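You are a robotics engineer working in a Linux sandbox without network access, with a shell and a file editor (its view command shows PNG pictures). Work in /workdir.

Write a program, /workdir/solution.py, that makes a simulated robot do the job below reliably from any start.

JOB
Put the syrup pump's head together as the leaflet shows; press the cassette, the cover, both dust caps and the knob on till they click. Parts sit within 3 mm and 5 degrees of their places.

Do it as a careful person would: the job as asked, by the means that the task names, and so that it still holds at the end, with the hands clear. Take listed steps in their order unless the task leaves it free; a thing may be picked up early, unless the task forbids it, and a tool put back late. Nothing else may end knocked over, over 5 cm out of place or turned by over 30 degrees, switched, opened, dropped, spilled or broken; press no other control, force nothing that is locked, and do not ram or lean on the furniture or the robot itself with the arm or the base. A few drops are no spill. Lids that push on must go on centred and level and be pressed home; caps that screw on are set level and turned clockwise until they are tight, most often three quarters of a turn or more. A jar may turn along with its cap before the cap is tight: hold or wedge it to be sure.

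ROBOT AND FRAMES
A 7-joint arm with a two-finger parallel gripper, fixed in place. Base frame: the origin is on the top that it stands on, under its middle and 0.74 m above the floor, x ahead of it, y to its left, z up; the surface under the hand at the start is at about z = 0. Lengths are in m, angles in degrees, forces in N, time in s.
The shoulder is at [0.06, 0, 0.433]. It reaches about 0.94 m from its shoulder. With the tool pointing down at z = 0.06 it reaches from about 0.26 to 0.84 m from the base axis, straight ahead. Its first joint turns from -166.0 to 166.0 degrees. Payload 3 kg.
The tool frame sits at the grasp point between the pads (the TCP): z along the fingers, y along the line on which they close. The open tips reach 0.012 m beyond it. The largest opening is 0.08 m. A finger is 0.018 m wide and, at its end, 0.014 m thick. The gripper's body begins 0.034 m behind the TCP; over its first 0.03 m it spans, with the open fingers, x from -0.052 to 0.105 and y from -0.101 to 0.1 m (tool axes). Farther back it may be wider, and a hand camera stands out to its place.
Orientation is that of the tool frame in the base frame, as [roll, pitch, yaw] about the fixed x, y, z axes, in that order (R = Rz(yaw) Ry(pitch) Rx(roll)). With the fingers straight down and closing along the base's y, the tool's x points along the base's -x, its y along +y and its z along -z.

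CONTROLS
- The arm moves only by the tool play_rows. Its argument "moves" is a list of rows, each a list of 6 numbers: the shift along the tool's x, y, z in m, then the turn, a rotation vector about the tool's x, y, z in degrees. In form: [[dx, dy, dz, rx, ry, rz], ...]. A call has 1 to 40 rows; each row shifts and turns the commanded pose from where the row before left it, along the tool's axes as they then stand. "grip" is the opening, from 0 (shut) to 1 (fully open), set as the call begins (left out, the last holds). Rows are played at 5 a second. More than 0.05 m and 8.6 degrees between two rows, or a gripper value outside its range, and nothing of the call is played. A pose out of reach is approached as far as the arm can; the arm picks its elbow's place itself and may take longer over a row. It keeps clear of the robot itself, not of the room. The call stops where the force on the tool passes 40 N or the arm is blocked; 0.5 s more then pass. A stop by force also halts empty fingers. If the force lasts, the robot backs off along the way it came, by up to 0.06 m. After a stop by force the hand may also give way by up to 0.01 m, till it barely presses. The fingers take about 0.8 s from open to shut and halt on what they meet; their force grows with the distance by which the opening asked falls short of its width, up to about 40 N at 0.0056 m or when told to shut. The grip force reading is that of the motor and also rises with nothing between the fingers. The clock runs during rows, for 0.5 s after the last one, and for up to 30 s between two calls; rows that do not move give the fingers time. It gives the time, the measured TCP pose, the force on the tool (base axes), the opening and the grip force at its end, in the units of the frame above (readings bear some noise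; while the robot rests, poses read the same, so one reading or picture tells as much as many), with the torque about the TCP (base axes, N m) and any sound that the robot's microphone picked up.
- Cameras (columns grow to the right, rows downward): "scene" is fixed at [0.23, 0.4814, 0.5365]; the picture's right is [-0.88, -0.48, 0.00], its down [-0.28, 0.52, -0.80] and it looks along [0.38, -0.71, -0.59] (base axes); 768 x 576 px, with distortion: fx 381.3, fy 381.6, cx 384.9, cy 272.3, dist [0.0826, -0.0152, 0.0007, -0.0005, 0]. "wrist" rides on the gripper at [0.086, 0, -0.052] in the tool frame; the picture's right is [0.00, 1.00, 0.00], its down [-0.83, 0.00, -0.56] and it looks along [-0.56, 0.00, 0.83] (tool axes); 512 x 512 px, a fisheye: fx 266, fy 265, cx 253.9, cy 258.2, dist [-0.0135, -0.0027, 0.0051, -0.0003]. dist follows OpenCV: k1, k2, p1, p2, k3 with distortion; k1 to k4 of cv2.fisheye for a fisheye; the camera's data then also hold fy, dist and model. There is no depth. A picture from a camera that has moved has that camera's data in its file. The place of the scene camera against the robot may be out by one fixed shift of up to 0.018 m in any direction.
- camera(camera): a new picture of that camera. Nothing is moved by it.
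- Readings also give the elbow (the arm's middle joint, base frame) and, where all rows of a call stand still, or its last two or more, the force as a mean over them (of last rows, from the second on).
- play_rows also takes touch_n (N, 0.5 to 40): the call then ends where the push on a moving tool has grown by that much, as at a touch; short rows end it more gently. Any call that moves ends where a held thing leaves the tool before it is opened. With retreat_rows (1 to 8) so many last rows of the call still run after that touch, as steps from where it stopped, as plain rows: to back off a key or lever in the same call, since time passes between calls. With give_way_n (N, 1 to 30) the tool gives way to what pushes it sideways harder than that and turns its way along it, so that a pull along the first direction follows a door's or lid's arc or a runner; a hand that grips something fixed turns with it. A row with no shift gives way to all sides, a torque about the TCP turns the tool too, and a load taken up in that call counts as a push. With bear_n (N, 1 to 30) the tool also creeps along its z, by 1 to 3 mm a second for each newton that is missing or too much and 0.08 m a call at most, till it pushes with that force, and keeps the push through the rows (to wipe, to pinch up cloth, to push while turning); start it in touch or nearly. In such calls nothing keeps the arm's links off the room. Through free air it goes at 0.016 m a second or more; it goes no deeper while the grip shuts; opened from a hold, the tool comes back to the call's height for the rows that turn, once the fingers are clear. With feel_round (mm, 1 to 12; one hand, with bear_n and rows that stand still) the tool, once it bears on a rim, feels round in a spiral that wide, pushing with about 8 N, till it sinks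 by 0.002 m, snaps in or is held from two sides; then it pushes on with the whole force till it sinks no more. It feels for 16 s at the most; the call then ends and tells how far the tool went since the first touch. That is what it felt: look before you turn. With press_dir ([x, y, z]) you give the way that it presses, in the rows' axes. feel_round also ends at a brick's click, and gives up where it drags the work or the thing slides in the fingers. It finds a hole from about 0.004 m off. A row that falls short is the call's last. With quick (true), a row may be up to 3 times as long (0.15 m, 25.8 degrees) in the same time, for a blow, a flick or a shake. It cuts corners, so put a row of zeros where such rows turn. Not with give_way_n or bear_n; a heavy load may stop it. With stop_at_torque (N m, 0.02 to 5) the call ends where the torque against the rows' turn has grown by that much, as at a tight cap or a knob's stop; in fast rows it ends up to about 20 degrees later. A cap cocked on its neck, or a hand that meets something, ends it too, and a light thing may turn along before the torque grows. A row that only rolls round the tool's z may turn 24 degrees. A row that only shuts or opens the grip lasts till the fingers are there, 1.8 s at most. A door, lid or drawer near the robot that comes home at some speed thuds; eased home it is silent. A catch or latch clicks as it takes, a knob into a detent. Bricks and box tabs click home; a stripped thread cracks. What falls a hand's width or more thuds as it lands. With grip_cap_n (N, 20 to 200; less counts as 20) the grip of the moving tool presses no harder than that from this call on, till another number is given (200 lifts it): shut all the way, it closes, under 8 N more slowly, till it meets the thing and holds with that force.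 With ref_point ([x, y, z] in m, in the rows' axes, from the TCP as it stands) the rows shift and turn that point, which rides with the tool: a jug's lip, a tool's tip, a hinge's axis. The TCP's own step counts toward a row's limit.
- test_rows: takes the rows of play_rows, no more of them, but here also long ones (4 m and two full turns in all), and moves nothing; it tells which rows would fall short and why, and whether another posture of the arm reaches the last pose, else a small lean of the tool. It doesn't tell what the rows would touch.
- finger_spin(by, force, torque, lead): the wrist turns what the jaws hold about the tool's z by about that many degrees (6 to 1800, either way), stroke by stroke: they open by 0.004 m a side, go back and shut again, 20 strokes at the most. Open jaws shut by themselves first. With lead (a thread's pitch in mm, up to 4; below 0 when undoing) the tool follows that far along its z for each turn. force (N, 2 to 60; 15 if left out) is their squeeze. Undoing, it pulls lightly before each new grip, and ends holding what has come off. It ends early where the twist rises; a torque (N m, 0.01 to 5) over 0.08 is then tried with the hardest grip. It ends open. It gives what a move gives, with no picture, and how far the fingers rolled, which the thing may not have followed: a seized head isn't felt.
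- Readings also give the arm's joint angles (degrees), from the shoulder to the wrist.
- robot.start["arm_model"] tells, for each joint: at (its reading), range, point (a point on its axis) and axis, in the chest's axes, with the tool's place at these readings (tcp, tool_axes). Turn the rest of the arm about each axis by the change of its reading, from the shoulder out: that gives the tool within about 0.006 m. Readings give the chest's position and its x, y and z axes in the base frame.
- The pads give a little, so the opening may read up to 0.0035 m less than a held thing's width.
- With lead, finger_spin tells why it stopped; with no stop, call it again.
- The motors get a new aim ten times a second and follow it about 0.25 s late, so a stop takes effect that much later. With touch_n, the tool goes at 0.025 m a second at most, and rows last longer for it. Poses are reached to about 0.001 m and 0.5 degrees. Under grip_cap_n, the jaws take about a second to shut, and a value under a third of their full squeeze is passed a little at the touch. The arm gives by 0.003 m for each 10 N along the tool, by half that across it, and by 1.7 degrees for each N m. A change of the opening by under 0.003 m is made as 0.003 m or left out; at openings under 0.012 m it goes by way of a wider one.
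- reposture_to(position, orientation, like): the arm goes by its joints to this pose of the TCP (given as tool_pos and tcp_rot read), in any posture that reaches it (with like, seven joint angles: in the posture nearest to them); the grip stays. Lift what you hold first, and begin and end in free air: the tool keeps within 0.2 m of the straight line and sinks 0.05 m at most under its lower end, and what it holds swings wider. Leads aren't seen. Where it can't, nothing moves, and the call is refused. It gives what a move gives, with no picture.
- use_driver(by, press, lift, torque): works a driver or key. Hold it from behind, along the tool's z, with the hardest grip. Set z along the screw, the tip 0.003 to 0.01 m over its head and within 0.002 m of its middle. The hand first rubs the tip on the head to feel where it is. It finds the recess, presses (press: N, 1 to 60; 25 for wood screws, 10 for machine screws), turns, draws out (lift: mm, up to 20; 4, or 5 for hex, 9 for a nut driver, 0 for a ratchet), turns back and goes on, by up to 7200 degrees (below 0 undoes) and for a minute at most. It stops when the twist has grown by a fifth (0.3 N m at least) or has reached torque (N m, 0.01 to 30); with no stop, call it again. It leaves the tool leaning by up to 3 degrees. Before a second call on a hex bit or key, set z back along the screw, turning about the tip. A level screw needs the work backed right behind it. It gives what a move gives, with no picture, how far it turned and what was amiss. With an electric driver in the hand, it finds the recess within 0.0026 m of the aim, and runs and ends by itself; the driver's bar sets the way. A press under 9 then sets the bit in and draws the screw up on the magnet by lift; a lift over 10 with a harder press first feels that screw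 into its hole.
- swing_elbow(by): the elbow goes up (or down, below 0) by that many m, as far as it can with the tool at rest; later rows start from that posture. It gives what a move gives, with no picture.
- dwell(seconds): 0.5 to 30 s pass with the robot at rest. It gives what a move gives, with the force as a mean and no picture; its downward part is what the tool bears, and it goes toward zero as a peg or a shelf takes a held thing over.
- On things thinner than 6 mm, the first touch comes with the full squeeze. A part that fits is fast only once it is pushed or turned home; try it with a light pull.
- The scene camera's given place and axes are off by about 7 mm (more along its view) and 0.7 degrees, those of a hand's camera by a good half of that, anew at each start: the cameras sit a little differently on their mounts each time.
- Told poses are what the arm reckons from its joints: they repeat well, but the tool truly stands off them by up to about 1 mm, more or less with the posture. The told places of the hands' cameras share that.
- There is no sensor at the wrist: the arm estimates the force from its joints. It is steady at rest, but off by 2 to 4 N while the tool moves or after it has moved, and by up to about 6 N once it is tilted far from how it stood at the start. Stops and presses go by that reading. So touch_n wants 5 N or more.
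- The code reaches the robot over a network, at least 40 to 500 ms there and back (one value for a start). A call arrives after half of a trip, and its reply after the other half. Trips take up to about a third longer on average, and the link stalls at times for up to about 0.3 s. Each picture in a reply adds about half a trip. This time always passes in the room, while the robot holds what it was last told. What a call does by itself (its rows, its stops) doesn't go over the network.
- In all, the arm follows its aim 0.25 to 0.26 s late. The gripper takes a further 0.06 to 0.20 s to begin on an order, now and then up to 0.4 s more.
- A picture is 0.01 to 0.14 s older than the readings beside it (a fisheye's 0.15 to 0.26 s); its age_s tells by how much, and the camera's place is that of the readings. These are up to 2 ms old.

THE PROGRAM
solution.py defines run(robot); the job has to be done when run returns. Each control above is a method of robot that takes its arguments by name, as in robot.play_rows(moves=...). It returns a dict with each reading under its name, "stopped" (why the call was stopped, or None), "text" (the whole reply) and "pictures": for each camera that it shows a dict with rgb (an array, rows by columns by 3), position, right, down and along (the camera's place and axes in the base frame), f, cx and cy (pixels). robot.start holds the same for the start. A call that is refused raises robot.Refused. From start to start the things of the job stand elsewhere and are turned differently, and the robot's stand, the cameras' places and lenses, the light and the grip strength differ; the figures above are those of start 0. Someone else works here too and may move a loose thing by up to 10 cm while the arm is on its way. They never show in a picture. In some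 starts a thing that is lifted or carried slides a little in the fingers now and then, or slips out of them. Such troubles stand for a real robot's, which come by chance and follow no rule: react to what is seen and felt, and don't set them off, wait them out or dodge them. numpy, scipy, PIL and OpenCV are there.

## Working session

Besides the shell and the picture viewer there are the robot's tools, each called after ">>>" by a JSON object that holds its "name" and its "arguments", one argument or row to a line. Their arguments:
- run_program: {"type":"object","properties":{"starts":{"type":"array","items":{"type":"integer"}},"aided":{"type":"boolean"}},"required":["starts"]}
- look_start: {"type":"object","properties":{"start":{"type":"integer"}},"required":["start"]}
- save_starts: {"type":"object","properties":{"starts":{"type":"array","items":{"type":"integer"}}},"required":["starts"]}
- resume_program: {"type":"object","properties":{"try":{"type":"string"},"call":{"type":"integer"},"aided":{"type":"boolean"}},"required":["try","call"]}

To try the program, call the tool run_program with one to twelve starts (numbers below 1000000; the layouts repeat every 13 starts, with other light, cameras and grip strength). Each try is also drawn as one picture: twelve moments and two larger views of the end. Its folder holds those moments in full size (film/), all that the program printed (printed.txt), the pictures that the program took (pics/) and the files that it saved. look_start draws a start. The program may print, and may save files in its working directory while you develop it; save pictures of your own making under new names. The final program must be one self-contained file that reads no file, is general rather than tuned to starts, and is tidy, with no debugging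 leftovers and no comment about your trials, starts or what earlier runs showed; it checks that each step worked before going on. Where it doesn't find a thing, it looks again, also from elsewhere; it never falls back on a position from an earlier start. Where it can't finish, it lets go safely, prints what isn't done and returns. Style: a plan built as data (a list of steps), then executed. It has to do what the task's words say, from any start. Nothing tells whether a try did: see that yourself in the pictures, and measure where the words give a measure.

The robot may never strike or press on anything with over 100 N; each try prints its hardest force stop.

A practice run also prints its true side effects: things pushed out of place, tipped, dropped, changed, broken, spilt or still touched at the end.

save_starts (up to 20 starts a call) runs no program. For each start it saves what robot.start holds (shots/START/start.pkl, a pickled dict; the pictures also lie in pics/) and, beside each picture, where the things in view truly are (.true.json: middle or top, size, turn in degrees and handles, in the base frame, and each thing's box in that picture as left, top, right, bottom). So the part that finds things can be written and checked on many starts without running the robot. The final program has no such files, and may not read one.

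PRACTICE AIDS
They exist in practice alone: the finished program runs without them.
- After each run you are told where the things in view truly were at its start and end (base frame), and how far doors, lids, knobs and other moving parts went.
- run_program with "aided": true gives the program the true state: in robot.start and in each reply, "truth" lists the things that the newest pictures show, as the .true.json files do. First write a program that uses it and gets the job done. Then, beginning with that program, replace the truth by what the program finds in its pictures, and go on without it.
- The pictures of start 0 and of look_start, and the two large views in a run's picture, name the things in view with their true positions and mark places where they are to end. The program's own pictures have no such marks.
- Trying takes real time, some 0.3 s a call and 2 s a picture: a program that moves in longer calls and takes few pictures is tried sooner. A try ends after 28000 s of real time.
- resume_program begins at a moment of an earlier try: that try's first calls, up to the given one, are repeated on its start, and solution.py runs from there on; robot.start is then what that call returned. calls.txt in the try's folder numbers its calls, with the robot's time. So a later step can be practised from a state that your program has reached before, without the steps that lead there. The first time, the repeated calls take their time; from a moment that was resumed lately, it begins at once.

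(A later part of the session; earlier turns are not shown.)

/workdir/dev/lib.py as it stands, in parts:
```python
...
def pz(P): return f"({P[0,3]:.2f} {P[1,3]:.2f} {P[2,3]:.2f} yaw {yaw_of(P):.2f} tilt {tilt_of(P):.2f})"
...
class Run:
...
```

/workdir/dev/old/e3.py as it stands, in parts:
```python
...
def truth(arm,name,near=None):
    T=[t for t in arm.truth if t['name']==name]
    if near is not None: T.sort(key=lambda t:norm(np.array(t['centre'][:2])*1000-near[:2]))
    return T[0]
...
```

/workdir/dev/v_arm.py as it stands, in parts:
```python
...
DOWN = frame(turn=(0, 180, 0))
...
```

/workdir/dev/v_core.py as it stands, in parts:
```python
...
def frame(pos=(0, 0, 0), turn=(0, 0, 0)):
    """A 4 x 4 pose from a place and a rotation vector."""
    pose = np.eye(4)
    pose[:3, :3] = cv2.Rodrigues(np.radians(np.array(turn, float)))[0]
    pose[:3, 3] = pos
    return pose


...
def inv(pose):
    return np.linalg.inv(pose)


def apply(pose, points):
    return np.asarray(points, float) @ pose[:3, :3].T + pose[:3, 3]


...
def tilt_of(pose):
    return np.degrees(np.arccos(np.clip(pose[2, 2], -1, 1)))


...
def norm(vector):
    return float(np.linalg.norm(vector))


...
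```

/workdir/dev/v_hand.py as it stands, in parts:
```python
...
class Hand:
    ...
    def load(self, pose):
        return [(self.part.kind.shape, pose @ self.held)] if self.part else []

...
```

```bash
cd /workdir/dev; cat v_job.py; cat build.py debug.py show.sh lib.py ev.py
```

```text
# ---------------------------------------------------------------- carrying out the plan

LOOKOUTS = ((-200, 0), (200, 0), (0, -70), (-110, 80), (130, 80), (-290, -60), (110, -80), (-110, -80))
TRIES = 6
HOVER = frame((0, 0, -24))
MOST_PUSH = 30      # N


def room_round(pose, opening, points):
    """How much room the hand has at this pose, in rough steps up to 6 mm; 0 if it has none."""
    points = points[np.linalg.norm(points[:, :2] - pose[:2, 3], axis=1) < 240]
    solids = (hand_shape(opening), CAMERA_BODY)
    return next((room for room in (6, 3, 1) if not any(shape.strikes(pose, points, room) for shape in solids)), 0)


class Job(Hand):
    """Takes the plan's steps one by one."""

    def wanted(self):
        return [step.kind for step in PLAN if step not in self.bench.built]

    def survey(self, kinds, astray=False):
        """Looks from one place after another till a part of each kind is known."""
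        mat = self.bench.mat
        for k, spot in enumerate(LOOKOUTS):
            if all(len(self.bench.known(kind)) >= kinds.count(kind) for kind in kinds) or k > 2 and not astray:
                return
            point = apply(mat, (*spot, 0))
            self.bench.update(self.look_over(point, 150, yaw_of(mat) - 90), self.wanted(), point, 210, astray)
            print('  loose', [(p.kind.name, *np.round(p.pose[:3, 3]).astype(int).tolist(), round(p.quality, 2)) for p in self.bench.loose])  #D

    def prepare(self):
        self.find_drive()
        self.calibrate()
        self.survey(self.wanted())

    # ------------------------------------------------------------ taking a part

    def placing(self, step, held, opening):
        """The best turn for the part on its seat, as its pose in the base's frame, or None if the hand has no room."""
        arm, bench = self.arm, self.bench
        points, base, options = bench.obstacles(), bench.pose_of(step.base), []
        for yaw in (0,) if step.kind.period else range(0, 360, 15):
            seat = flat(*step.seat, yaw)
            goal = base @ seat @ inv(held)
            if arm.can_face(goal):
                options.append((abs(wrap(arm.bearing(goal)[1] - yaw_of(base) - step.facing)), seat, goal))
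        options.sort(key=lambda option: option[0])
        return next((seat for _, seat, goal in options if room_round(raised(goal, 3), opening + 4, points)), None)

    def off_the_floor(self, pose):
        return raised(pose, max(0, self.bench.support(pose[:3, 3]) + 1.8 - hand_shape(0).lowest(pose)))

    def grasps(self, part, step):
        """Yields the holds that the hand has room for, each with the tool's pose in the part's frame, the best first."""
        arm, bench, queue = self.arm, self.bench, []
        for hold in part.kind.holds:
            for heading, lean in product(hold.headings, range(-30, 31, 5)):
                grasp = pointing_down(hold.point, heading) @ frame(turn=(0, lean, 0))
                pose = part.pose @ grasp
                strain = max(abs(arm.strain(at)) for at in (pose, pose @ HOVER))
                swing = abs(wrap(arm.bearing(pose)[1] - yaw_of(bench.drive) - step.facing))
                if arm.can_face(pose):
                    heappush(queue, (hold.cost + abs(lean) / 4 + strain / 2 + swing / 200, len(queue), False, hold, grasp))
        points, own = bench.obstacles(but=part), apply(part.pose, part.kind.shape.hull)
        while queue:
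            cost, rank, measured, hold, grasp = heappop(queue)
            pose, opening = self.off_the_floor(part.pose @ grasp), hold.width + 10
            if not measured:
                room = min(room_round(at, opening, points) for at in (pose, pose @ HOVER))
                if room and room_round(pose, opening, own) and CAMERA_BODY.lowest(pose) > MAT_TOP + 4:
                    heappush(queue, (cost + 6 - room, rank, True, hold, grasp))
            elif self.placing(step, inv(grasp), hold.width) is not None:
                yield hold, grasp

    def approach(self, part, step):
        """Brings the open fingers over the part for the best grasp that the arm can make, with a little to spare."""
        arm = self.arm
        for rank, (hold, grasp) in enumerate(islice(self.grasps(part, step), 20)):
            pose = part.pose @ grasp
            arm.grip(hold.width + 10)
            if not rank and apart(pose, frame(arm.shoulder)) < ROOMY:
                self.regroup(arm.bearing(pose)[1])
            inward = shifted(pose, -4 * toward(arm.outward(pose)))
            way = self.way_to(pose @ HOVER, pose, inward, inward @ HOVER)
            print('  grasp', pz(grasp @ DOWN), way is not None)  #D
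            if way:
                self.follow(way)
                return hold, grasp
        raise Setback(f"the hand has no room round the {part.kind.name}")

    def look_at_part(self, step):
        """The part for this step, as a fresh picture from above shows it."""
        kind, bench = step.kind, self.bench
        self.survey([kind])
        self.survey([kind], astray=True)
        if not self.bench.known(kind):
            raise Setback(f"no {kind.name} is to be seen")
        part = max(self.bench.known(kind), key=lambda part: part.quality)
        heading = next((self.arm.bearing(part.pose @ grasp)[1] for _, grasp in self.grasps(part, step)), 0)
        point = part.pose[:3, 3]
        if self.arm.twist > 45:
            self.regroup(heading)
        view = self.look_over(point, 45 + kind.radius, heading)
        bench.loose.remove(part)
        bench.update(view, self.wanted(), point, 70, astray=bench.support(point) != MAT_TOP)
        part = min(self.bench.known(kind), key=lambda other: apart(other.pose, part.pose), default=None)
        if part is None or norm(part.pose[:2, 3] - point[:2]) > 25:
            raise Setback(f"the {kind.name} is not where it was")
        return part, view

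    def pick(self, step):
        arm, bench, kind = self.arm, self.bench, step.kind
        part, top = self.look_at_part(step)
        hold, grasp = self.approach(part, step)
        close = self.view()
        others = bench.assembly() + [(other.kind.shape, other.pose) for other in bench.loose if other is not part]
        doubt = (2, 2, 1 + kind.stands_at, 0, 0, 3 * bool(kind.period))
        pose = fit([top, close], kind.shape, part.pose, doubt, others)
        alone = fit([close], kind.shape, pose, (1, 1, 0, 0, 0, 0), others)
        print('  part', pz(part.pose), '->', pz(pose), (alone - pose)[:2, 3], [round(agreement(v, kind.shape, p, others), 2) for v, p in ((top, pose), (close, pose), (close, alone))])  #D
        if agreement(close, kind.shape, alone, others) < 0.4 or apart(alone, pose) > 1.5:
            raise Setback(f"the {kind.name} is not where it was")
        part.pose = pose
        goal = self.off_the_floor(pose @ grasp)
        if not arm.go(goal @ HOVER, goal, pace=3, touch_n=8):
            raise Setback(f"the fingers met something beside the {kind.name}")
        held = inv(arm.pose) @ pose
        arm.grip(0)
        bench.loose.remove(part)
        if not hold.width - 4.5 < arm.opening < hold.width + 2:
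            raise Setback(f"the fingers missed the {kind.name}")
        held[1, 3] = inv(grasp)[1, 3]
        self.part, self.held = part, held
        arm.go(raised(arm.aim, 4), raised(arm.aim, 4) @ frame((0, 0, -6)), pace=4)
        self.held = self.hold_in(arm.view())

    def hold_in(self, view):
        """The held part's pose in the tool, as this picture shows it."""
        kind = self.part.kind
        doubt = (0.5, 1, 1.5, 1, 1, 2) if kind.period else (0, 1, 1.5, 0, 0, 0)
        view.occluders = view.occluders[:1]
        pose = fit([view], kind.shape, view.tool @ self.held, doubt, pivot=view.tool @ frame((0, 0, 6)))
        print('  held', self.held[:3, 3], '->', (inv(view.tool) @ pose)[:3, 3], turn_of(inv(view.tool) @ pose @ inv(self.held)), round(agreement(view, kind.shape, pose), 2))  #D
        return inv(view.tool) @ pose

    # ------------------------------------------------------------ putting it on

    def sight_seat(self, step, seat):
        """Finds the base anew, from above and from over the seat, and stays there."""
        arm, bench, base = self.arm, self.bench, step.base
        (shape, others), pose = bench.model_of(base), bench.pose_of(base)
        top = self.look_over(apply(pose, base.landmark), 60, arm.bearing(pose @ seat @ inv(self.held))[1])
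        pose = home_in(top, shape, pose, 3, 8 if base is ROTOR else 1, others)
        print('  base', pz(bench.pose_of(base)), '->', pz(pose), round(agreement(top, shape, pose, others), 2))  #D
        if agreement(top, shape, pose, others) < 0.45:
            self.find_drive()
            raise Setback(f"the {base.name} is not where it was")
        self.travel(raised(pose @ seat @ inv(self.held), step.depth + 14))
        near = self.view()
        pose = fit([top, near], shape, pose, (2, 2, 1, 0, 0, 2), others)
        print('  base', pz(pose), [round(agreement(v, shape, pose, others), 2) for v in (top, near)])  #D
        bench.set_pose(base, pose)
        return near

    def place(self, step):
        arm, bench = self.arm, self.bench
        seat = self.placing(step, self.held, arm.opening)
        if seat is None:
            raise Setback("the hand has no room at the seat")
        self.held = self.hold_in(self.sight_seat(step, seat))
        goal = bench.pose_of(step.base) @ seat @ inv(self.held)
        arm.settle(raised(goal, step.depth + 2.5))
        unloaded, arm.clicked = arm.force, False
        arm.view()  #D

        def gap():
            print('  gap', round(arm.pose[2, 3] - goal[2, 3], 2))  #D
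            return arm.pose[2, 3] - goal[2, 3]

        arm.go(raised(arm.aim, -step.depth - 5), pace=1.5, touch_n=8)
        if arm.opening > 3 and gap() > step.depth - 2.5:
            arm.view()  #D
            arm.play([STILL] * 10, bear_n=10, feel_round=3)
            arm.aim = arm.pose
        if arm.opening > 3 and not arm.bear_down(unloaded, 12, lambda: gap() < (3.2 if step.press else 2.2)):
            raise Setback(f"the {step.kind.name} doesn't slide on")
        arm.view()  #D
        if arm.opening > 3 and step.base is ROTOR and step.kind.period:
            self.square_rotor()
        self.release()
        bench.built[step] = seat
        arm.go(raised(arm.aim, 35), pace=8)

    def square_rotor(self):
        """The rotor has play on its shaft; turns it back to the middle by the held star plate."""
        arm, bench = self.arm, self.bench
        rotor = bench.pose_of(ROTOR)
        twist = wrap(yaw_of(bench.drive) - yaw_of(rotor), 90)
        if abs(twist) > 1.5:
            move = turned(rotor, (twist + 0.8 * np.sign(twist)) * UP) @ inv(rotor)
            arm.go(raised(arm.aim, 1), raised(move @ arm.aim, 1))
            bench.set_pose(ROTOR, turned(rotor, twist * UP))

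    def release(self):
        self.arm.grip(self.arm.opening + 5.5)
        self.part = self.held = None

    def press(self, step):
        """Pushes on the part with the fingertips till it clicks."""
        arm, bench, spot = self.arm, self.bench, step.press
        pose, points = bench.pose_of(step.kind), bench.obstacles()
        poses = [pose @ raised(pointing_down(spot.point, heading), TIP) for heading in spot.headings]
        poses = sorted(filter(arm.can_face, poses), key=lambda at: abs(arm.bearing(at)[1] - arm.bearing(arm.aim)[1]))
        touch = next((at for at in poses if room_round(raised(at, 2), spot.width, points)), None)
        if touch is None:
            raise Setback(f"the hand has no room to press the {step.kind.name}")
        arm.grip(spot.width)
        self.travel(raised(touch, 14))
        unloaded = arm.force
        arm.go(arm.allowing(raised(touch, -2)), pace=1.5, touch_n=8)
        clicked = arm.bear_down(unloaded, MOST_PUSH, lambda: arm.clicked)
        print('  pressed', clicked, arm.pose[2, 3] - touch[2, 3])  #D
        arm.go(raised(arm.aim, 30), pace=8)
        if not clicked:
            raise Setback(f"the {step.kind.name} doesn't click")

    def confirm(self, step):
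        """Checks on pictures from where the hand is and from above that the part sits on its seat."""
        bench, shape = self.bench, step.kind.shape
        seat = bench.pose_of(step.base) @ bench.built[step]
        views = [self.view(), self.look_over(apply(seat, step.kind.landmark), 65, self.arm.bearing(self.arm.aim)[1])]
        del bench.built[step]
        others = bench.assembly()
        pose = fit(views, shape, seat, (0.5, 0.5, 3, 0, 0, 2 * bool(step.kind.period)), others)
        shown = max(agreement(view, shape, pose, others) for view in views)
        print('  seated', pz(inv(seat) @ pose), [round(agreement(view, shape, pose, others), 2) for view in views])  #D
        if shown < 0.5 or norm(pose[:3, 3] - seat[:3, 3]) > 3.5:
            raise Setback(f"the {step.kind.name} is not on its seat")
        bench.built[step] = inv(bench.pose_of(step.base)) @ seat

    def back_off(self):
        arm = self.arm
        if self.part and arm.opening < 3:
            self.part = self.held = None
        if not self.part:
            arm.grip(arm.opening + 7)
        arm.go(arm.eased(raised(arm.pose, 30)), pace=8)

    def carry_out(self, step):
        for _ in range(TRIES):
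            tag(step.title)  #D
            try:
                if not self.part and step not in self.bench.built:
                    self.pick(step)
                if self.part:
                    self.place(step)
                if step.press and not self.arm.clicked:
                    self.confirm(step)
                    self.press(step)
                return self.confirm(step)
            except Setback as setback:
                print(f"{step.title}: {setback}")
                self.back_off()
                if 'left' in str(setback) or 'not on' in str(setback): self.view(); self.look_over(self.arm.pose[:3, 3] * (1, 1, 0), 150, 180); raise  #D
        raise Setback(f"gave up after {TRIES} tries")


def run(robot):
    job = Job(robot)
    try:
        job.prepare()
        for step in PLAN:
            job.carry_out(step)
        job.look_over(job.bench.drive[:3, 3], 120, yaw_of(job.bench.drive) - 90)
    except (Setback, robot.Refused) as trouble:
        print(f"Stopped: {trouble}. Not done:", "; ".join(step.title for step in PLAN if step not in job.bench.built))
"""build.py [final] [extra.py]: writes /workdir/solution.py"""
import sys
src=''.join(open(f'/workdir/dev/{n}.py').read() for n in open('/workdir/dev/order.txt').read().split())
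if 'final' in sys.argv:
    src=''.join(l for l in src.splitlines(True) if not l.rstrip().endswith('#D'))
else:
    src+=open('/workdir/dev/debug.py').read()
    for a in sys.argv[1:]: src+='\n\n'+open('/workdir/dev/'+a).read()
compile(src,'solution','exec')
open('/workdir/solution.py','w').write(src); print(len(src.splitlines()),'lines')


import pickle, time
VERBOSE = False
_n = [0]; _tag = ['prep']
def tag(t): _tag[0] = ''.join(t.split()[:2]); print('==', t)
np.set_printoptions(precision=2, suppress=True, linewidth=190)
def pz(P): return f"({P[0,3]:.2f} {P[1,3]:.2f} {P[2,3]:.2f} yaw {yaw_of(P):.2f} tilt {tilt_of(P):.2f})"
_view = Arm.view
def _dview(self, camera='wrist'):
    r = self.robot.camera(camera=camera)
    class R:
        def camera(s, camera): return r
    rob = self.robot; self.robot = R()
    try: v = _view(self, camera)
    finally: self.robot = rob
    job = _job[0]
    state = dict(drive=job.bench.drive, mat=job.bench.mat, built={PLAN.index(s): p for s, p in job.bench.built.items()},
                 loose=[(p.kind.name, p.pose, p.quality) for p in job.bench.loose], held=job.held, part=job.part and job.part.kind.name)
    pickle.dump(dict(pic=r['pictures'][camera], reply={k: x for k, x in self.reply.items() if k not in ('pictures', 'truth', 'arm_model')},
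                     truth=r.get('truth'), corr=self.mount_error, off=self.told_offset, state=state), open(f'v{_n[0]:03d}_{_tag[0]}.pkl', 'wb'))
    near = [t for t in r.get('truth') or [] if job.part and norm(np.array(t['centre']) * 1000 - self.pose[:3, 3]) < 60 and 'drive' not in t['name']]
    print(f'   view {_n[0]}', *[f"[{t['name']} in tool {apply(inv(self.pose), np.array(t['centre']) * 1000).round(1)} tilt {t.get('tilt')}]" for t in near if job.part.kind.name in t['name'] or job.part.kind.name.split()[0] in t['name']][:1])
    _n[0] += 1
    return v
Arm.view = _dview
_note = Arm.note
def _dnote(self, reply, aim=None):
    self.reply = reply
    _note(self, reply, aim)
    known = ('clock', 'tool_pos', 'tcp_rot', 'force', 'ft_torque', 'opening', 'gripper_force', 'joint angles', 'elbow', 'joints allow', 'chest ', 'truth', 'mean force', 'stops so far')
    extra = [l for l in reply['text'].splitlines() if not l.startswith(known)]
    e = (self.pose[:3, 3] - aim[:3, 3]) if aim is not None else np.zeros(3)
    r = turn_of(self.pose @ inv(aim)) if aim is not None else np.zeros(3)
    print(f"   . t{reply['clock']} p{self.pose[:3,3]} e{e.round(1)} r{r.round(1)} F{self.force} o{self.opening:.1f} J{np.round(self.joints).astype(int).tolist()}", *extra)
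Arm.note = _dnote
_job = [None]
_init = Hand.__init__
def _dinit(self, robot): _job[0] = self; _init(self, robot)
Hand.__init__ = _dinit
#!/bin/bash
# show.sh run : condensed log
grep -v '^   \. \|^   view\|loose\|^  drive\|^  cal (' /workdir/runs/$1/printed.txt | cut -c1-${2:-170}
"""offline: the program's code in one namespace plus loaders"""
import pickle,glob,os,sys
_src=''.join(open(f'/workdir/dev/{n}.py').read() for n in open('/workdir/dev/order.txt').read().split())
VERBOSE=True
exec(compile(_src,'solution','exec'))
np.set_printoptions(precision=2,suppress=True,linewidth=170)
def pz(P): return f"({P[0,3]:.2f} {P[1,3]:.2f} {P[2,3]:.2f} yaw {yaw_of(P):.2f} tilt {tilt_of(P):.2f})"
def load1(f,corr=None,off=None):
    d=pickle.load(open(f,'rb')); v=View(d['pic']); v.name=f.split('/')[-1]; r=d['reply']
    v.truth=d['truth']; v.reply=r; v.opening=r['opening']*1000
    if v.fisheye:
        v.tool=frame(np.array(r['tool_pos'])*1000); v.tool[:3,:3]=Rotation.from_euler('xyz',r['tcp_rot'],degrees=True).as_matrix()
        v.occluders=[(hand_shape(v.opening),v.tool)]
        v.pose=shifted(v.told,-(d['off'] if off is None else off))@(d['corr'] if corr is None else corr)
    return v
class Run:
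    def __init__(s,path): s.f={int(f.split('/')[-1][1:4]):f for f in glob.glob(path+'/v*.pkl')}; s.c={}
    def __getitem__(s,i):
        if i not in s.c: s.c[i]=load1(s.f[i])
        return s.c[i]
    def __len__(s): return len(s.f)
def overlay(v,items,size=400,name='',draw=True,pad=1.15,others=()):
    allp=[visible_edges(v,shape,pose,others)[1] for shape,pose in items]
    px=np.vstack(allp)
    if len(px)==0: return np.zeros((size,size,3),np.uint8)
    c=(px.min(0)+px.max(0))/2; w=(px.max(0)-px.min(0)).max()*pad+8; s=size/w
    M=np.array([[s,0,size/2-s*c[0]],[0,s,size/2-s*c[1]]])
    im=cv2.warpAffine(v.rgb,M,(size,size),flags=cv2.INTER_CUBIC); im=(255*(im/255.)**0.8).astype(np.uint8)
    if draw:
        for p in px@M[:,:2].T+M[:,2]: cv2.circle(im,(int(round(p[0]*8)),int(round(p[1]*8))),7,(255,0,255),-1,cv2.LINE_AA,3)
    cv2.putText(im,name or v.name[:-4],(3,14),0,0.5,(255,255,0),1)
    return im
def mont(ims,fn='/workdir/m1.png',c=4):
    ims=list(ims)
    while len(ims)%c: ims.append(ims[0]*0)
    cv2.imwrite(fn,np.vstack([np.hstack(ims[k:k+c]) for k in range(0,len(ims),c)])[...,::-1])
from lib import *
import time
NAME={'rotor':'pump rotor','roller':'pump roller','star plate':'star plate','cassette':'tube cassette','cover':'clear pump cover','red cap':'red dust cap','yellow cap':'yellow dust cap','knob':'speed knob'}
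T,F=[],[]
for run in sys.argv[1:]:
    R=Run('/workdir/runs/'+run); log=open(f'/workdir/runs/{run}/printed.txt').read()
    for i in map(int,re.findall(r'view (\d+)\n  loose',log)):
        v=R[i]; st=pickle.load(open(R.f[i],'rb'))['state']
        b=Bench(); b.drive=st['drive']; b.mat=st['mat']; b.built={PLAN[k]:p for k,p in st['built'].items()}
        t=time.time(); kinds=[s.kind for s in PLAN if s not in b.built]
        around=v.tool[:3,3]+70*toward(yaw_of(v.tool@DOWN)+180)
        b.update(v,kinds*5,around,210); out=[]
        for p in b.loose:
            d=min([norm(np.array(x['centre'][:2])*1000-p.pose[:2,3]) for x in v.truth if x['name']==NAME[p.kind.name]]+[999])
            (T if d<12 else F).append((p.kind.name,*p.dbg,p.quality)); out.append(('' if d<12 else 'FALSE ')+f'{p.kind.name} {p.quality:.2f}')
        print(run,i,f'{time.time()-t:.1f}s',out)
for n in NAME:
    for nm,L in (('true',T),('false',F)):
        a=np.array([x[1:] for x in L if x[0]==n])
        if len(a): print(n,nm,len(a),'min',a.min(0),'max',a.max(0))
```

```bash
cd /workdir; ls runs; cd dev; ./show.sh 014_start13 200 | head -150
```

```text
002_start1
003_start0
004_start5
005_start5
006_start5
008_start5
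009_start12
009_start5
010_start0
010_start12
010_start2
010_start6
011_start12
012_start12
013_start0
013_start12
013_start2
013_start6
014_start13
014_start14
014_start17
014_start18
014_start22
014_start25
  cal [ 0.74  1.54  2.99 -0.15  0.22  0.04 -3.79  2.28  0.48] [-0.67  0.17  0.  ] 0.17696368100632526
== rotor onto the shaft
  grasp (0.00 0.00 28.00 yaw 0.00 tilt 0.00) True
  part (632.15 -74.62 10.03 yaw 178.70 tilt 0.00) -> (632.14 -74.52 9.68 yaw 178.73 tilt 0.00) [0.01 0.03] [0.84, 0.89, 0.9]
  held [ 0.29  0.   28.52] -> [ 0.07  0.01 27.23] [-0.   -0.25 -0.1 ] 0.78
  base (479.01 -82.93 72.30 yaw 178.59 tilt 0.00) -> (478.98 -82.90 72.12 yaw 178.60 tilt 0.00) 1.0
  base (478.94 -82.90 72.16 yaw 178.61 tilt 0.00) [0.99, 1.0]
  held [ 0.07  0.01 27.23] -> [-0.18  0.12 27.77] [-0.06  0.41  4.07] 0.68
  gap 2.97
  gap 2.97
  gap 1.67
  gap 1.67
  seated (-0.04 -0.22 0.50 yaw -0.62 tilt 0.00) [0.82, 0.86]
== first roller onto its pin
  grasp (0.00 0.00 16.00 yaw -135.00 tilt 0.00) True
  part (674.54 34.60 10.10 yaw 178.61 tilt 0.00) -> (674.59 34.64 9.60 yaw 178.61 tilt 0.00) [-0.1  -0.11] [0.93, 0.79, 0.77]
  held [ 0.54  0.   15.8 ] -> [ 0.54  0.08 15.79] [ 0.  0. -0.] 0.67
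  base (478.94 -82.90 73.66 yaw 178.61 tilt 0.00) -> (478.88 -82.20 74.02 yaw 177.87 tilt 0.00) 0.8
  base (478.91 -82.24 74.30 yaw 177.74 tilt 0.00) [0.82, 0.71]
  held [ 0.54  0.08 15.79] -> [ 0.54  0.32 15.49] [-0.  0.  0.] 0.72
  gap -0.79
  gap -0.79
  gap 0.21
  seated (0.22 0.94 -0.67 yaw 0.00 tilt 0.00) [0.87, 0.63]
== second roller onto its pin
  grasp (0.00 0.00 16.00 yaw -90.00 tilt 15.00) True
  part (564.52 37.21 10.16 yaw 178.61 tilt 0.00) -> (564.62 37.25 9.80 yaw 178.61 tilt 0.00) [ 0.09 -0.06] [0.9, 0.82, 0.86]
  held [-4.03  0.   14.55] -> [-4.03  0.03 14.57] [-0. -0.  0.] 0.77
  base (478.91 -82.24 74.30 yaw 177.74 tilt 0.00) -> (478.72 -83.31 74.39 yaw 178.10 tilt 0.00) 0.7
  base (478.72 -83.29 74.44 yaw 178.01 tilt 0.00) [0.69, 0.71]
  held [-4.03  0.03 14.57] -> [-4.03  0.16 14.67] [ 0. -0.  0.] 0.79
  gap -1.25
  gap -1.25
  gap -1.25
  seated (-0.33 0.19 -0.10 yaw -0.00 tilt 0.00) [0.78, 0.93]
== third roller onto its pin
  grasp (0.00 0.00 16.00 yaw 15.00 tilt 0.00) True
  part (620.13 35.78 10.12 yaw 178.61 tilt 0.00) -> (620.10 35.73 10.37 yaw 178.61 tilt 0.00) [-0.4  -0.11] [0.98, 0.68, 0.64]
  held [ 0.31 -0.   16.53] -> [ 0.31  0.16 16.87] [-0.  0.  0.] 0.71
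  base (478.72 -83.29 74.44 yaw 178.01 tilt 0.00) -> (478.79 -83.16 74.26 yaw 178.52 tilt 0.00) 0.75
  base (478.73 -83.13 74.29 yaw 178.50 tilt 0.00) [0.76, 0.64]
  held [ 0.31  0.16 16.87] -> [ 0.31  0.36 16.16] [ 0. -0. -0.] 0.66
  gap -0.15
  gap -0.15
  gap 0.55
  seated (0.64 -0.72 -0.04 yaw -0.00 tilt 0.00) [0.72, 0.91]
== fourth roller onto its pin
  grasp (0.00 0.00 16.00 yaw 135.00 tilt 0.00) True
  part (729.69 33.51 10.32 yaw 178.61 tilt 0.00) -> (729.72 33.46 9.76 yaw 178.61 tilt 0.00) [-0.11  0.06] [0.86, 0.77, 0.74]
  held [-0.01 -0.   15.04] -> [-0.01  0.09 13.83] [-0.  0. -0.] 0.57
  base (478.73 -83.13 74.29 yaw 178.50 tilt 0.00) -> (479.62 -82.33 74.20 yaw 176.59 tilt 0.00) 0.73
  base (479.60 -82.37 74.38 yaw 176.65 tilt 0.00) [0.69, 0.77]
  held [-0.01  0.09 13.83] -> [-0.01  0.47 13.71] [-0.  0. -0.] 0.57
  gap 0.21
  gap 0.21
  gap 0.31
  seated (0.05 -0.22 -0.04 yaw 0.00 tilt 0.00) [0.77, 0.94]
== star plate over the pins
star plate over the pins: the star plate is not where it was
== star plate over the pins
star plate over the pins: the star plate is not where it was
== star plate over the pins
star plate over the pins: the star plate is not where it was
== star plate over the pins
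  grasp (0.00 0.00 11.50 yaw -90.00 tilt 0.00) True
  part (727.04 -76.81 15.94 yaw -91.42 tilt 0.00) -> (727.23 -76.91 15.36 yaw -91.41 tilt 0.00) [ 0.06 -0.04] [0.5, 0.46, 0.47]
  held [ 0.04  0.   11.64] -> [ 0.03  0.04 11.56] [ 0.49 -0.49  0.54] 0.46
  base (479.60 -82.37 74.38 yaw 176.65 tilt 0.00) -> (478.84 -83.00 74.11 yaw 175.62 tilt 0.00) 0.69
  base (478.85 -82.99 73.96 yaw 175.62 tilt 0.00) [0.69, 0.69]
  held [ 0.03  0.04 11.56] -> [-0.02  0.32 11.77] [-0.3   0.89 -0.15] 0.43
  gap 0.57
  gap 0.57
  gap 0.57
  seated (-0.56 -0.37 0.18 yaw 0.74 tilt 0.00) [0.77, 0.83]
== cassette onto the posts
  grasp (0.00 -50.50 35.00 yaw -180.00 tilt 15.00) True
  part (252.33 -75.38 9.73 yaw 178.61 tilt 0.00) -> (252.34 -75.36 9.82 yaw 178.59 tilt 0.00) [0.05 0.  ] [0.99, 0.9, 0.89]
  held [ -8.64 -50.5   34.38] -> [ -9.2  -50.07  33.92] [ 0.11 -0.09 -0.1 ] 0.89
  base (478.94 -82.90 72.16 yaw 178.61 tilt 0.00) -> (479.14 -82.93 72.23 yaw 178.58 tilt 0.00) 0.99
  base (479.15 -82.96 72.38 yaw 178.62 tilt 0.00) [1.0, 1.0]
  held [ -9.2  -50.07  33.92] -> [ -9.03 -50.45  34.33] [-0.03  0.09  0.07] 0.86
  gap 0.74
  gap 0.74
  gap 0.74
  seated (-0.34 -0.22 0.94 yaw 0.07 tilt 0.00) [0.85, 0.91]
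  pressed True 0.021791302993250383
  seated (0.28 -0.12 -0.39 yaw -0.02 tilt 0.00) [0.83, 0.9]
== cover onto the cassette
  no way to (193.24 81.21 57.92 yaw -76.38 tilt 25.00)
  grasp (0.00 0.00 26.00 yaw 105.00 tilt 25.00) False
  no way to (190.77 80.25 57.92 yaw -61.38 tilt 25.00)
  grasp (0.00 0.00 26.00 yaw 120.00 tilt 25.00) False
  no way to (200.49 62.45 57.92 yaw -61.38 tilt 25.00)
  grasp (0.00 0.00 26.00 yaw 120.00 tilt 25.00) False
  no way to (202.98 78.35 57.92 yaw -136.38 tilt 25.00)
  grasp (0.00 0.00 26.00 yaw 45.00 tilt 25.00) False
  no way to (202.63 64.01 57.92 yaw -46.38 tilt 25.00)
  grasp (0.00 0.00 26.00 yaw 135.00 tilt 25.00) False
  grasp (0.00 0.00 26.00 yaw 30.00 tilt 25.00) True
  part (195.63 71.35 10.17 yaw 178.62 tilt 0.00) -> (195.64 71.29 10.39 yaw 178.62 tilt 0.00) [0.81 0.04] [1.0, 0.57, 0.62]
  held [10.78  0.   23.12] -> [10.78  0.69 22.98] [ 0. -0. -0.] 0.7
  base (479.15 -82.96 72.38 yaw 178.62 tilt 0.00) -> (479.53 -82.85 71.49 yaw 178.36 tilt 0.00) 0.93
  base (479.56 -82.90 71.65 yaw 178.57 tilt 0.00) [0.9, 0.78]
  held [10.78  0.69 22.98] -> [10.78  1.19 23.36] [ 0.  0. -0.] 0.28
  gap 6.22
  gap 4.12
  gap 3.82
  gap 3.62
  gap 3.52
  gap 3.42
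  gap 3.82
cover onto the cassette: the cover doesn't slide on
== cover onto the cassette
  base (479.56 -82.90 71.65 yaw 178.57 tilt 0.00) -> (478.79 -83.46 71.66 yaw 178.57 tilt 0.00) 0.95
  base (478.79 -83.32 71.59 yaw 178.54 tilt 0.00) [0.95, 0.72]
  held [10.78  1.19 23.36] -> [10.78  1.63 22.94] [ 0. -0.  0.] 0.56
  gap 4.16
  gap 4.36
  gap 4.16
  gap 4.06
  gap 4.06
  gap 4.36
cover onto the cassette: the cover doesn't slide on
== cover onto the cassette
  base (478.79 -83.32 71.59 yaw 178.54 tilt 0.00) -> (479.94 -83.19 71.70 yaw 178.60 tilt 0.00) 0.94
  base (479.93 -83.26 71.95 yaw 178.72 tilt 0.00) [0.93, 0.7]
  held [10.78  1.63 22.94] -> [10.78  1.15 23.02] [-0. -0.  0.] 0.54
  gap 3.62
  gap 3.62
  gap 3.52
  gap 3.52
  gap 3.52
  gap 3.72
cover onto the cassette: the cover doesn't slide on
== cover onto the cassette
  base (479.93 -83.26 71.95 yaw 178.72 tilt 0.00) -> (479.24 -83.62 71.65 yaw 178.60 tilt 0.00) 0.93
  base (479.29 -83.58 71.65 yaw 178.56 tilt 0.00) [0.95, 0.81]
  held [10.78  1.15 23.02] -> [10.78  0.61 23.35] [ 0.  0. -0.] 0.49
  gap 3.93
  gap 3.93
  gap 3.73
  gap 3.73
  gap 3.63
  gap 3.83
cover onto the cassette: the cover doesn't slide on
== cover onto the cassette
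  base (479.29 -83.58 71.65 yaw 178.56 tilt 0.00) -> (479.41 -83.58 71.31 yaw 178.59 tilt 0.00) 0.94
  base (479.47 -83.73 71.67 yaw 178.71 tilt 0.00) [0.89, 0.87]
  held [10.78  0.61 23.35] -> [10.78  0.84 23.14] [ 0.  0. -0.] 0.54
  gap 3.8
```

```bash
cd /workdir; ls runs/014_start13 runs/014_start13/film; ls start0/pics; cat start0/pics/000_scene.true.json 2>/dev/null | head -50
```

```text
runs/014_start13:
calls.txt
film
film.png
pics
printed.txt
solution.py
v000_prep.pkl
v001_prep.pkl
v002_prep.pkl
v003_prep.pkl
v004_prep.pkl
v005_prep.pkl
v006_prep.pkl
v007_prep.pkl
v008_prep.pkl
v009_prep.pkl
v010_prep.pkl
v011_prep.pkl
v012_rotoronto.pkl
v013_rotoronto.pkl
v014_rotoronto.pkl
v015_rotoronto.pkl
v016_rotoronto.pkl
v017_rotoronto.pkl
v018_rotoronto.pkl
v019_rotoronto.pkl
v020_rotoronto.pkl
v021_firstroller.pkl
v022_firstroller.pkl
v023_firstroller.pkl
v024_firstroller.pkl
v025_firstroller.pkl
v026_firstroller.pkl
v027_firstroller.pkl
v028_firstroller.pkl
v029_firstroller.pkl
v030_secondroller.pkl
v031_secondroller.pkl
v032_secondroller.pkl
v033_secondroller.pkl
v034_secondroller.pkl
v035_secondroller.pkl
v036_secondroller.pkl
v037_secondroller.pkl
v038_secondroller.pkl
v039_thirdroller.pkl
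v040_thirdroller.pkl
v041_thirdroller.pkl
v042_thirdroller.pkl
v043_thirdroller.pkl
v044_thirdroller.pkl
v045_thirdroller.pkl
v046_thirdroller.pkl
v047_thirdroller.pkl
v048_fourthroller.pkl
v049_fourthroller.pkl
v050_fourthroller.pkl
v051_fourthroller.pkl
v052_fourthroller.pkl
v053_fourthroller.pkl
v054_fourthroller.pkl
v055_fourthroller.pkl
v056_fourthroller.pkl
v057_starplate.pkl
v058_starplate.pkl
v059_starplate.pkl
v060_starplate.pkl
v061_starplate.pkl
v062_starplate.pkl
v063_starplate.pkl
v064_starplate.pkl
v065_starplate.pkl
v066_starplate.pkl
v067_starplate.pkl
v068_starplate.pkl
v069_starplate.pkl
v070_starplate.pkl
v071_starplate.pkl
v072_cassetteonto.pkl
v073_cassetteonto.pkl
v074_cassetteonto.pkl
v075_cassetteonto.pkl
v076_cassetteonto.pkl
v077_cassetteonto.pkl
v078_cassetteonto.pkl
v079_cassetteonto.pkl
v080_cassetteonto.pkl
v081_cassetteonto.pkl
v082_cassetteonto.pkl
v083_coveronto.pkl
v084_coveronto.pkl
v085_coveronto.pkl
v086_coveronto.pkl
v087_coveronto.pkl
v088_coveronto.pkl
v089_coveronto.pkl
v090_coveronto.pkl
v091_coveronto.pkl
v092_coveronto.pkl
v093_coveronto.pkl
v094_coveronto.pkl
v095_coveronto.pkl
v096_coveronto.pkl
v097_coveronto.pkl
v098_coveronto.pkl
v099_coveronto.pkl
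v100_coveronto.pkl
v101_coveronto.pkl
v102_coveronto.pkl
v103_coveronto.pkl
v104_coveronto.pkl
v105_coveronto.pkl

runs/014_start13/film:
00_0s.png
01_18s.png
02_65s.png
03_91s.png
04_116s.png
05_148s.png
06_212s.png
07_266s.png
08_341s.png
09_427s.png
10_601s.png
11_680s.png
000_scene.json
000_scene.png
000_wrist.json
000_wrist.png
```

View /workdir/start0/pics/000_scene.png

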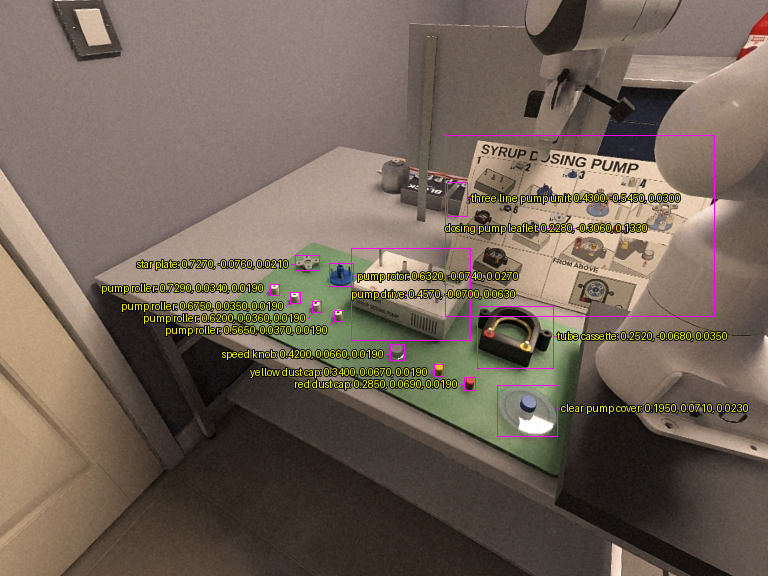

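```bash
cd /workdir/dev; cat > t.py <<'E'
from lib import *
R=Run('/workdir/runs/014_start13')
for i in range(83,106):
    v=R[i]
    t=[x for x in v.truth if 'cover' in x['name'] or 'cassette' in x['name']]
    print(i,pz(v.tool@DOWN),v.reply['force'],[(x['name'][-6:],np.round(np.array(x['centre'])*1000,1).tolist(),x.get('tilt')) for x in t])
print(R[90].truth[0])
E
python3 t.py; for r in 013_start6 013_start2 013_start0; do ./show.sh $r | sed -n '/== cover/,/== red/p'; done
```

```text
83 (264.50 87.10 65.70 yaw 13.53 tilt 5.05) [-0.5, 2.4, 1.7] [('ssette', [479.0, -75.0, 97.0], 0), (' cover', [195.0, 71.0, 23.0], 0)]
84 (204.00 76.40 58.00 yaw -151.42 tilt 24.90) [-2.0, 3.0, 0.5] [('ssette', [479.0, -75.0, 97.0], 0), (' cover', [195.0, 71.0, 23.0], 0)]
85 (197.50 71.90 45.00 yaw -151.42 tilt 24.80) [-1.7, 1.7, -0.4] [('ssette', [479.0, -75.0, 97.0], 0), (' cover', [197.0, 72.0, 32.0], 0)]
86 (479.00 -127.90 170.30 yaw -91.60 tilt 0.10) [-2.0, 1.6, -0.4] [('ssette', [479.0, -75.0, 97.0], 0), (' cover', [479.0, -123.0, 156.0], 20)]
87 (478.70 -82.40 148.90 yaw -91.33 tilt 25.00) [-0.8, 0.0, 1.0] [('ssette', [479.0, -75.0, 97.0], 0), (' cover', [478.0, -84.0, 134.0], 5)]
88 (478.00 -83.10 138.00 yaw -91.47 tilt 24.90) [-2.9, 0.5, 0.3] [('ssette', [479.0, -75.0, 97.0], 0), (' cover', [478.0, -85.0, 124.0], 5)]
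89 (478.70 -82.40 135.30 yaw -91.52 tilt 24.70) [-0.8, 2.7, 2.3] [('ssette', [479.0, -75.0, 97.0], 0), (' cover', [478.0, -84.0, 121.0], 3)]
90 (478.50 -128.10 170.20 yaw -91.40 tilt 0.32) [-0.7, 0.0, 0.6] [('ssette', [479.0, -75.0, 97.0], 0), (' cover', [478.0, -123.0, 156.0], 24)]
91 (477.20 -84.20 148.60 yaw -91.78 tilt 24.60) [-2.8, 1.8, 1.1] [('ssette', [479.0, -75.0, 97.0], 0), (' cover', [477.0, -85.0, 134.0], 0)]
92 (477.40 -83.40 137.40 yaw -91.64 tilt 25.00) [-1.3, 1.1, 1.9] [('ssette', [479.0, -75.0, 97.0], 0), (' cover', [477.0, -84.0, 123.0], 0)]
93 (478.40 -82.90 132.80 yaw -91.62 tilt 25.00) [-0.9, 0.8, 2.1] [('ssette', [479.0, -75.0, 97.0], 0), (' cover', [478.0, -84.0, 118.0], 0)]
94 (478.10 -129.30 169.20 yaw -91.60 tilt 0.30) [-2.9, 0.7, 0.2] [('ssette', [480.0, -75.0, 97.0], 0), (' cover', [478.0, -124.0, 156.0], 25)]
95 (478.20 -82.80 149.80 yaw -91.41 tilt 24.70) [-3.4, 0.4, 1.2] [('ssette', [480.0, -75.0, 97.0], 0), (' cover', [478.0, -84.0, 135.0], 0)]
96 (478.90 -83.40 137.90 yaw -91.34 tilt 25.10) [-2.8, 1.5, -0.1] [('ssette', [480.0, -75.0, 97.0], 0), (' cover', [479.0, -84.0, 124.0], 0)]
97 (479.30 -128.90 170.20 yaw -91.40 tilt 0.32) [-0.3, 2.4, 0.4] [('ssette', [479.0, -76.0, 97.0], 0), (' cover', [479.0, -123.0, 157.0], 25)]
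98 (477.70 -83.30 149.10 yaw -91.23 tilt 24.91) [-1.2, 1.4, 0.8] [('ssette', [479.0, -76.0, 97.0], 0), (' cover', [477.0, -84.0, 135.0], 0)]
99 (478.70 -83.50 138.40 yaw -91.48 tilt 25.10) [-1.9, 0.5, -0.5] [('ssette', [479.0, -76.0, 97.0], 0), (' cover', [479.0, -84.0, 124.0], 0)]
100 (477.50 -129.40 169.30 yaw -91.60 tilt 0.22) [-1.9, 0.3, 1.5] [('ssette', [479.0, -76.0, 97.0], 0), (' cover', [478.0, -124.0, 156.0], 25)]
101 (479.00 -83.40 149.30 yaw -91.57 tilt 24.80) [-1.7, -0.7, 0.9] [('ssette', [479.0, -76.0, 97.0], 0), (' cover', [479.0, -84.0, 135.0], 0)]
102 (478.80 -83.50 137.70 yaw -91.47 tilt 24.80) [-3.6, 2.9, 0.4] [('ssette', [479.0, -76.0, 97.0], 0), (' cover', [478.0, -84.0, 123.0], 0)]
103 (478.00 -129.30 170.20 yaw -91.50 tilt 0.14) [-1.2, 2.0, 0.1] [('ssette', [479.0, -76.0, 97.0], 0), (' cover', [478.0, -124.0, 157.0], 25)]
104 (478.20 -83.80 148.80 yaw -91.24 tilt 24.70) [-2.6, 1.1, 2.2] [('ssette', [479.0, -76.0, 97.0], 0), (' cover', [478.0, -85.0, 134.0], 0)]
105 (477.50 -83.40 138.10 yaw -91.28 tilt 25.00) [-2.8, -0.1, 1.2] [('ssette', [479.0, -76.0, 97.0], 0), (' cover', [478.0, -84.0, 124.0], 0)]
{'name': 'pump drive', 'centre': [0.457, -0.07, 0.063], 'size': [0.2, 0.14, 0.106], 'yaw': 179.0, 'tilt': 0, 'foot_top_z': [0.01, 0.116]}
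== cover onto the cassette
  part (208.23 -130.14 10.59 yaw 135.11 tilt 0.00) -> (208.29 -130.36 9.70 yaw 135.11 tilt 0.00) [ 0.04 -0.17] [0.83, 0.87, 0.87]
  held [ 4.69  0.   25.67] -> [ 4.69  0.04 25.65] [ 0. -0.  0.] 0.61
  base (308.06 -436.81 72.20 yaw 135.11 tilt 0.00) -> (308.05 -437.01 71.42 yaw 134.96 tilt 0.00) 0.94
  base (307.99 -437.13 71.73 yaw 134.98 tilt 0.00) [0.94, 0.83]
  held [ 4.69  0.04 25.65] -> [ 4.69  0.04 25.12] [-0. -0. -0.] 0.62
  gap 2.02
  gap 2.02
  gap 1.92
  seated (-0.13 0.36 1.33 yaw -0.00 tilt 0.00) [0.73, 0.77]
  pressed True 1.0719455078817077
  seated (-0.41 -0.04 0.52 yaw -0.00 tilt 0.00) [0.73, 0.87]
== red cap onto the red port
== cover onto the cassette
  part (209.72 15.38 10.91 yaw -179.28 tilt 0.00) -> (209.79 15.46 10.18 yaw -179.28 tilt 0.00) [0.84 1.16] [0.95, 0.47, 0.72]
  held [ 9.2   0.   24.87] -> [ 9.2   0.85 24.49] [-0.  0. -0.] 0.63
  base (498.75 -127.56 71.88 yaw -179.28 tilt 0.00) -> (498.94 -127.28 71.61 yaw -179.20 tilt 0.00) 0.95
  base (499.06 -127.32 72.07 yaw -179.14 tilt 0.00) [0.92, 0.78]
  held [ 9.2   0.85 24.49] -> [ 9.2   0.89 24.45] [-0.  0. -0.] 0.57
  gap 2.31
  gap 2.31
  gap 2.41
  seated (0.05 -0.34 1.51 yaw 0.00 tilt 0.00) [0.68, 0.88]
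  pressed True 0.7341012294961047
  seated (-0.08 -0.27 0.26 yaw 0.00 tilt 0.00) [0.73, 0.87]
== red cap onto the red port
== cover onto the cassette
  no way to (195.62 71.24 60.36 yaw -166.60 tilt 23.90)
  no way to (195.62 71.24 60.36 yaw 178.22 tilt 23.57)
  no way to (195.62 71.24 60.36 yaw 162.95 tilt 23.83)
  no way to (195.62 71.24 60.36 yaw 177.92 tilt 24.22)
  part (195.62 71.24 10.36 yaw 178.57 tilt 0.00) -> (195.67 71.13 9.87 yaw 178.57 tilt 0.00) [ 1.03 -0.17] [1.0, 0.53, 0.72]
  held [ 6.93  0.   25.2 ] -> [ 6.93  0.67 25.45] [0. 0. 0.] 0.44
  no way to (478.36 -128.05 170.25 yaw -91.29 tilt 0.00)
  no way to (549.92 -59.63 170.25 yaw -1.29 tilt 0.00)
  no way to (409.95 -56.49 170.25 yaw 178.71 tilt 0.00)
  no way to (481.51 11.92 170.25 yaw 88.71 tilt 0.00)
  no way to (479.49 -78.06 170.25 yaw -91.29 tilt 0.00)
  no way to (499.93 -58.51 170.25 yaw -1.29 tilt 0.00)
  no way to (459.94 -57.61 170.25 yaw 178.71 tilt 0.00)
  no way to (480.38 -38.07 170.25 yaw 88.71 tilt 0.00)
  no way to (480.61 -28.07 170.25 yaw -91.29 tilt 0.00)
  no way to (449.94 -57.39 170.25 yaw -1.29 tilt 0.00)
  no way to (509.93 -58.74 170.25 yaw 178.71 tilt 0.00)
  no way to (479.26 -88.06 170.25 yaw 88.71 tilt 0.00)
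cover onto the cassette: the arm can't get there
== cover onto the cassette
  base (479.31 -83.05 72.25 yaw 178.57 tilt 0.00) -> (479.20 -82.73 71.95 yaw 178.70 tilt 0.00) 0.94
  base (479.20 -82.74 72.07 yaw 178.74 tilt 0.00) [0.94, 0.89]
  held [ 6.93  0.67 25.45] -> [ 6.93  0.55 24.46] [ 0. -0. -0.] 0.55
  gap 2.5
  gap 2.5
  gap 2.5
  seated (0.17 0.12 1.32 yaw 0.00 tilt 0.00) [0.71, 0.92]
  pressed True 1.3254164272820503
  seated (-0.01 0.17 0.51 yaw 0.00 tilt 0.00) [0.72, 0.98]
== red cap onto the red port
```

```bash
cd /workdir/dev; cat > slide.py <<'E'
from lib import *
NAME={'rotor':'pump rotor','roller':'pump roller','star plate':'star plate','cassette':'tube cassette','cover':'clear pump cover','red cap':'red dust cap','yellow cap':'yellow dust cap','knob':'speed knob'}
n=0
for run in sys.argv[1:]:
    prev=None
    for f in sorted(glob.glob(run+'/v*.pkl')):
        d=pickle.load(open(f,'rb')); st=d.get('state')
        if not st or not st['part'] or not d['truth']: prev=None; continue
        r=d['reply']; T=frame(np.array(r['tool_pos'])*1000); T[:3,:3]=Rotation.from_euler('xyz',r['tcp_rot'],degrees=True).as_matrix()
        ts=[t for t in d['truth'] if t['name']==NAME[st['part']]]
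        if not ts: continue
        t=min(ts,key=lambda t:norm(np.array(t['centre'])*1000-T[:3,3]))
        p=apply(inv(T),np.array(t['centre'])*1000); dt=t['tilt']-tilt_of(T@st['held'])
        if prev is None: n+=1
        if prev is not None and (norm(p-prev[0])>1.7 or abs(dt-prev[1])>2.2): print(run.split('/')[-1],f.split('/')[-1],prev[0].round(1),'->',p.round(1),'tilt err',round(prev[1],1),'->',round(dt,1),'tool tilt',round(tilt_of(T@DOWN)),'o',r['opening'])
        prev=(p,dt)
print(n,'carries')
E
python3 slide.py /workdir/runs/01*
```

```text
010_start6 v041_thirdroller.pkl [-1.1  1.9  6.6] -> [-1.3  0.1  6.8] tilt err 1.0 -> 0.8 tool tilt 0 o 0.0148
010_start6 v059_starplate.pkl [-0.   1.   9.6] -> [ 0.8 -0.8  9.6] tilt err 0.0 -> -0.5 tool tilt 0 o 0.0334
010_start6 v060_starplate.pkl [ 0.8 -0.8  9.6] -> [-0.3  0.9  9.7] tilt err -0.5 -> -0.2 tool tilt 1 o 0.0334
013_start0 v042_thirdroller.pkl [-1.3 -0.7  7.2] -> [-0.9  0.9  6.7] tilt err 0.0 -> -0.3 tool tilt 0 o 0.0147
013_start0 v080_coveronto.pkl [ 2.7 -0.6 12.3] -> [ 4.3 -0.6 13. ] tilt err 0.0 -> 0.2 tool tilt 0 o 0.0204
013_start2 v042_thirdroller.pkl [ 0.5 -0.2  6.1] -> [ 1.9 -0.3  7.3] tilt err -0.0 -> 0.6 tool tilt 0 o 0.0149
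013_start2 v060_starplate.pkl [ 0.4 -0.1  8.3] -> [ 1.6  0.6 10.1] tilt err 0.0 -> -0.2 tool tilt 0 o 0.0333
013_start2 v061_starplate.pkl [ 1.6  0.6 10.1] -> [-0.2  0.1  9.6] tilt err -0.2 -> -0.4 tool tilt 0 o 0.0333
013_start6 v080_coveronto.pkl [ 3.5  0.1 12.6] -> [ 1.1  0.2 12. ] tilt err -0.0 -> 0.2 tool tilt 0 o 0.0205
013_start6 v102_yellowcap.pkl [-1.6  0.3  6.1] -> [-0.9 -1.1  7.3] tilt err 1.0 -> 1.0 tool tilt 0 o 0.0137
014_start13 v086_coveronto.pkl [ 5.1 -0.3 12. ] -> [ 4.9 -0.1 14.3] tilt err -0.1 -> -4.9 tool tilt 0 o 0.0207
014_start13 v087_coveronto.pkl [ 4.9 -0.1 14.3] -> [ 4.8 -0.7 14.2] tilt err -4.9 -> 4.6 tool tilt 25 o 0.0207
014_start13 v090_coveronto.pkl [ 4.5 -0.6 13.7] -> [ 5.2 -0.6 14.2] tilt err 2.8 -> -0.6 tool tilt 0 o 0.0207
85 carries
```

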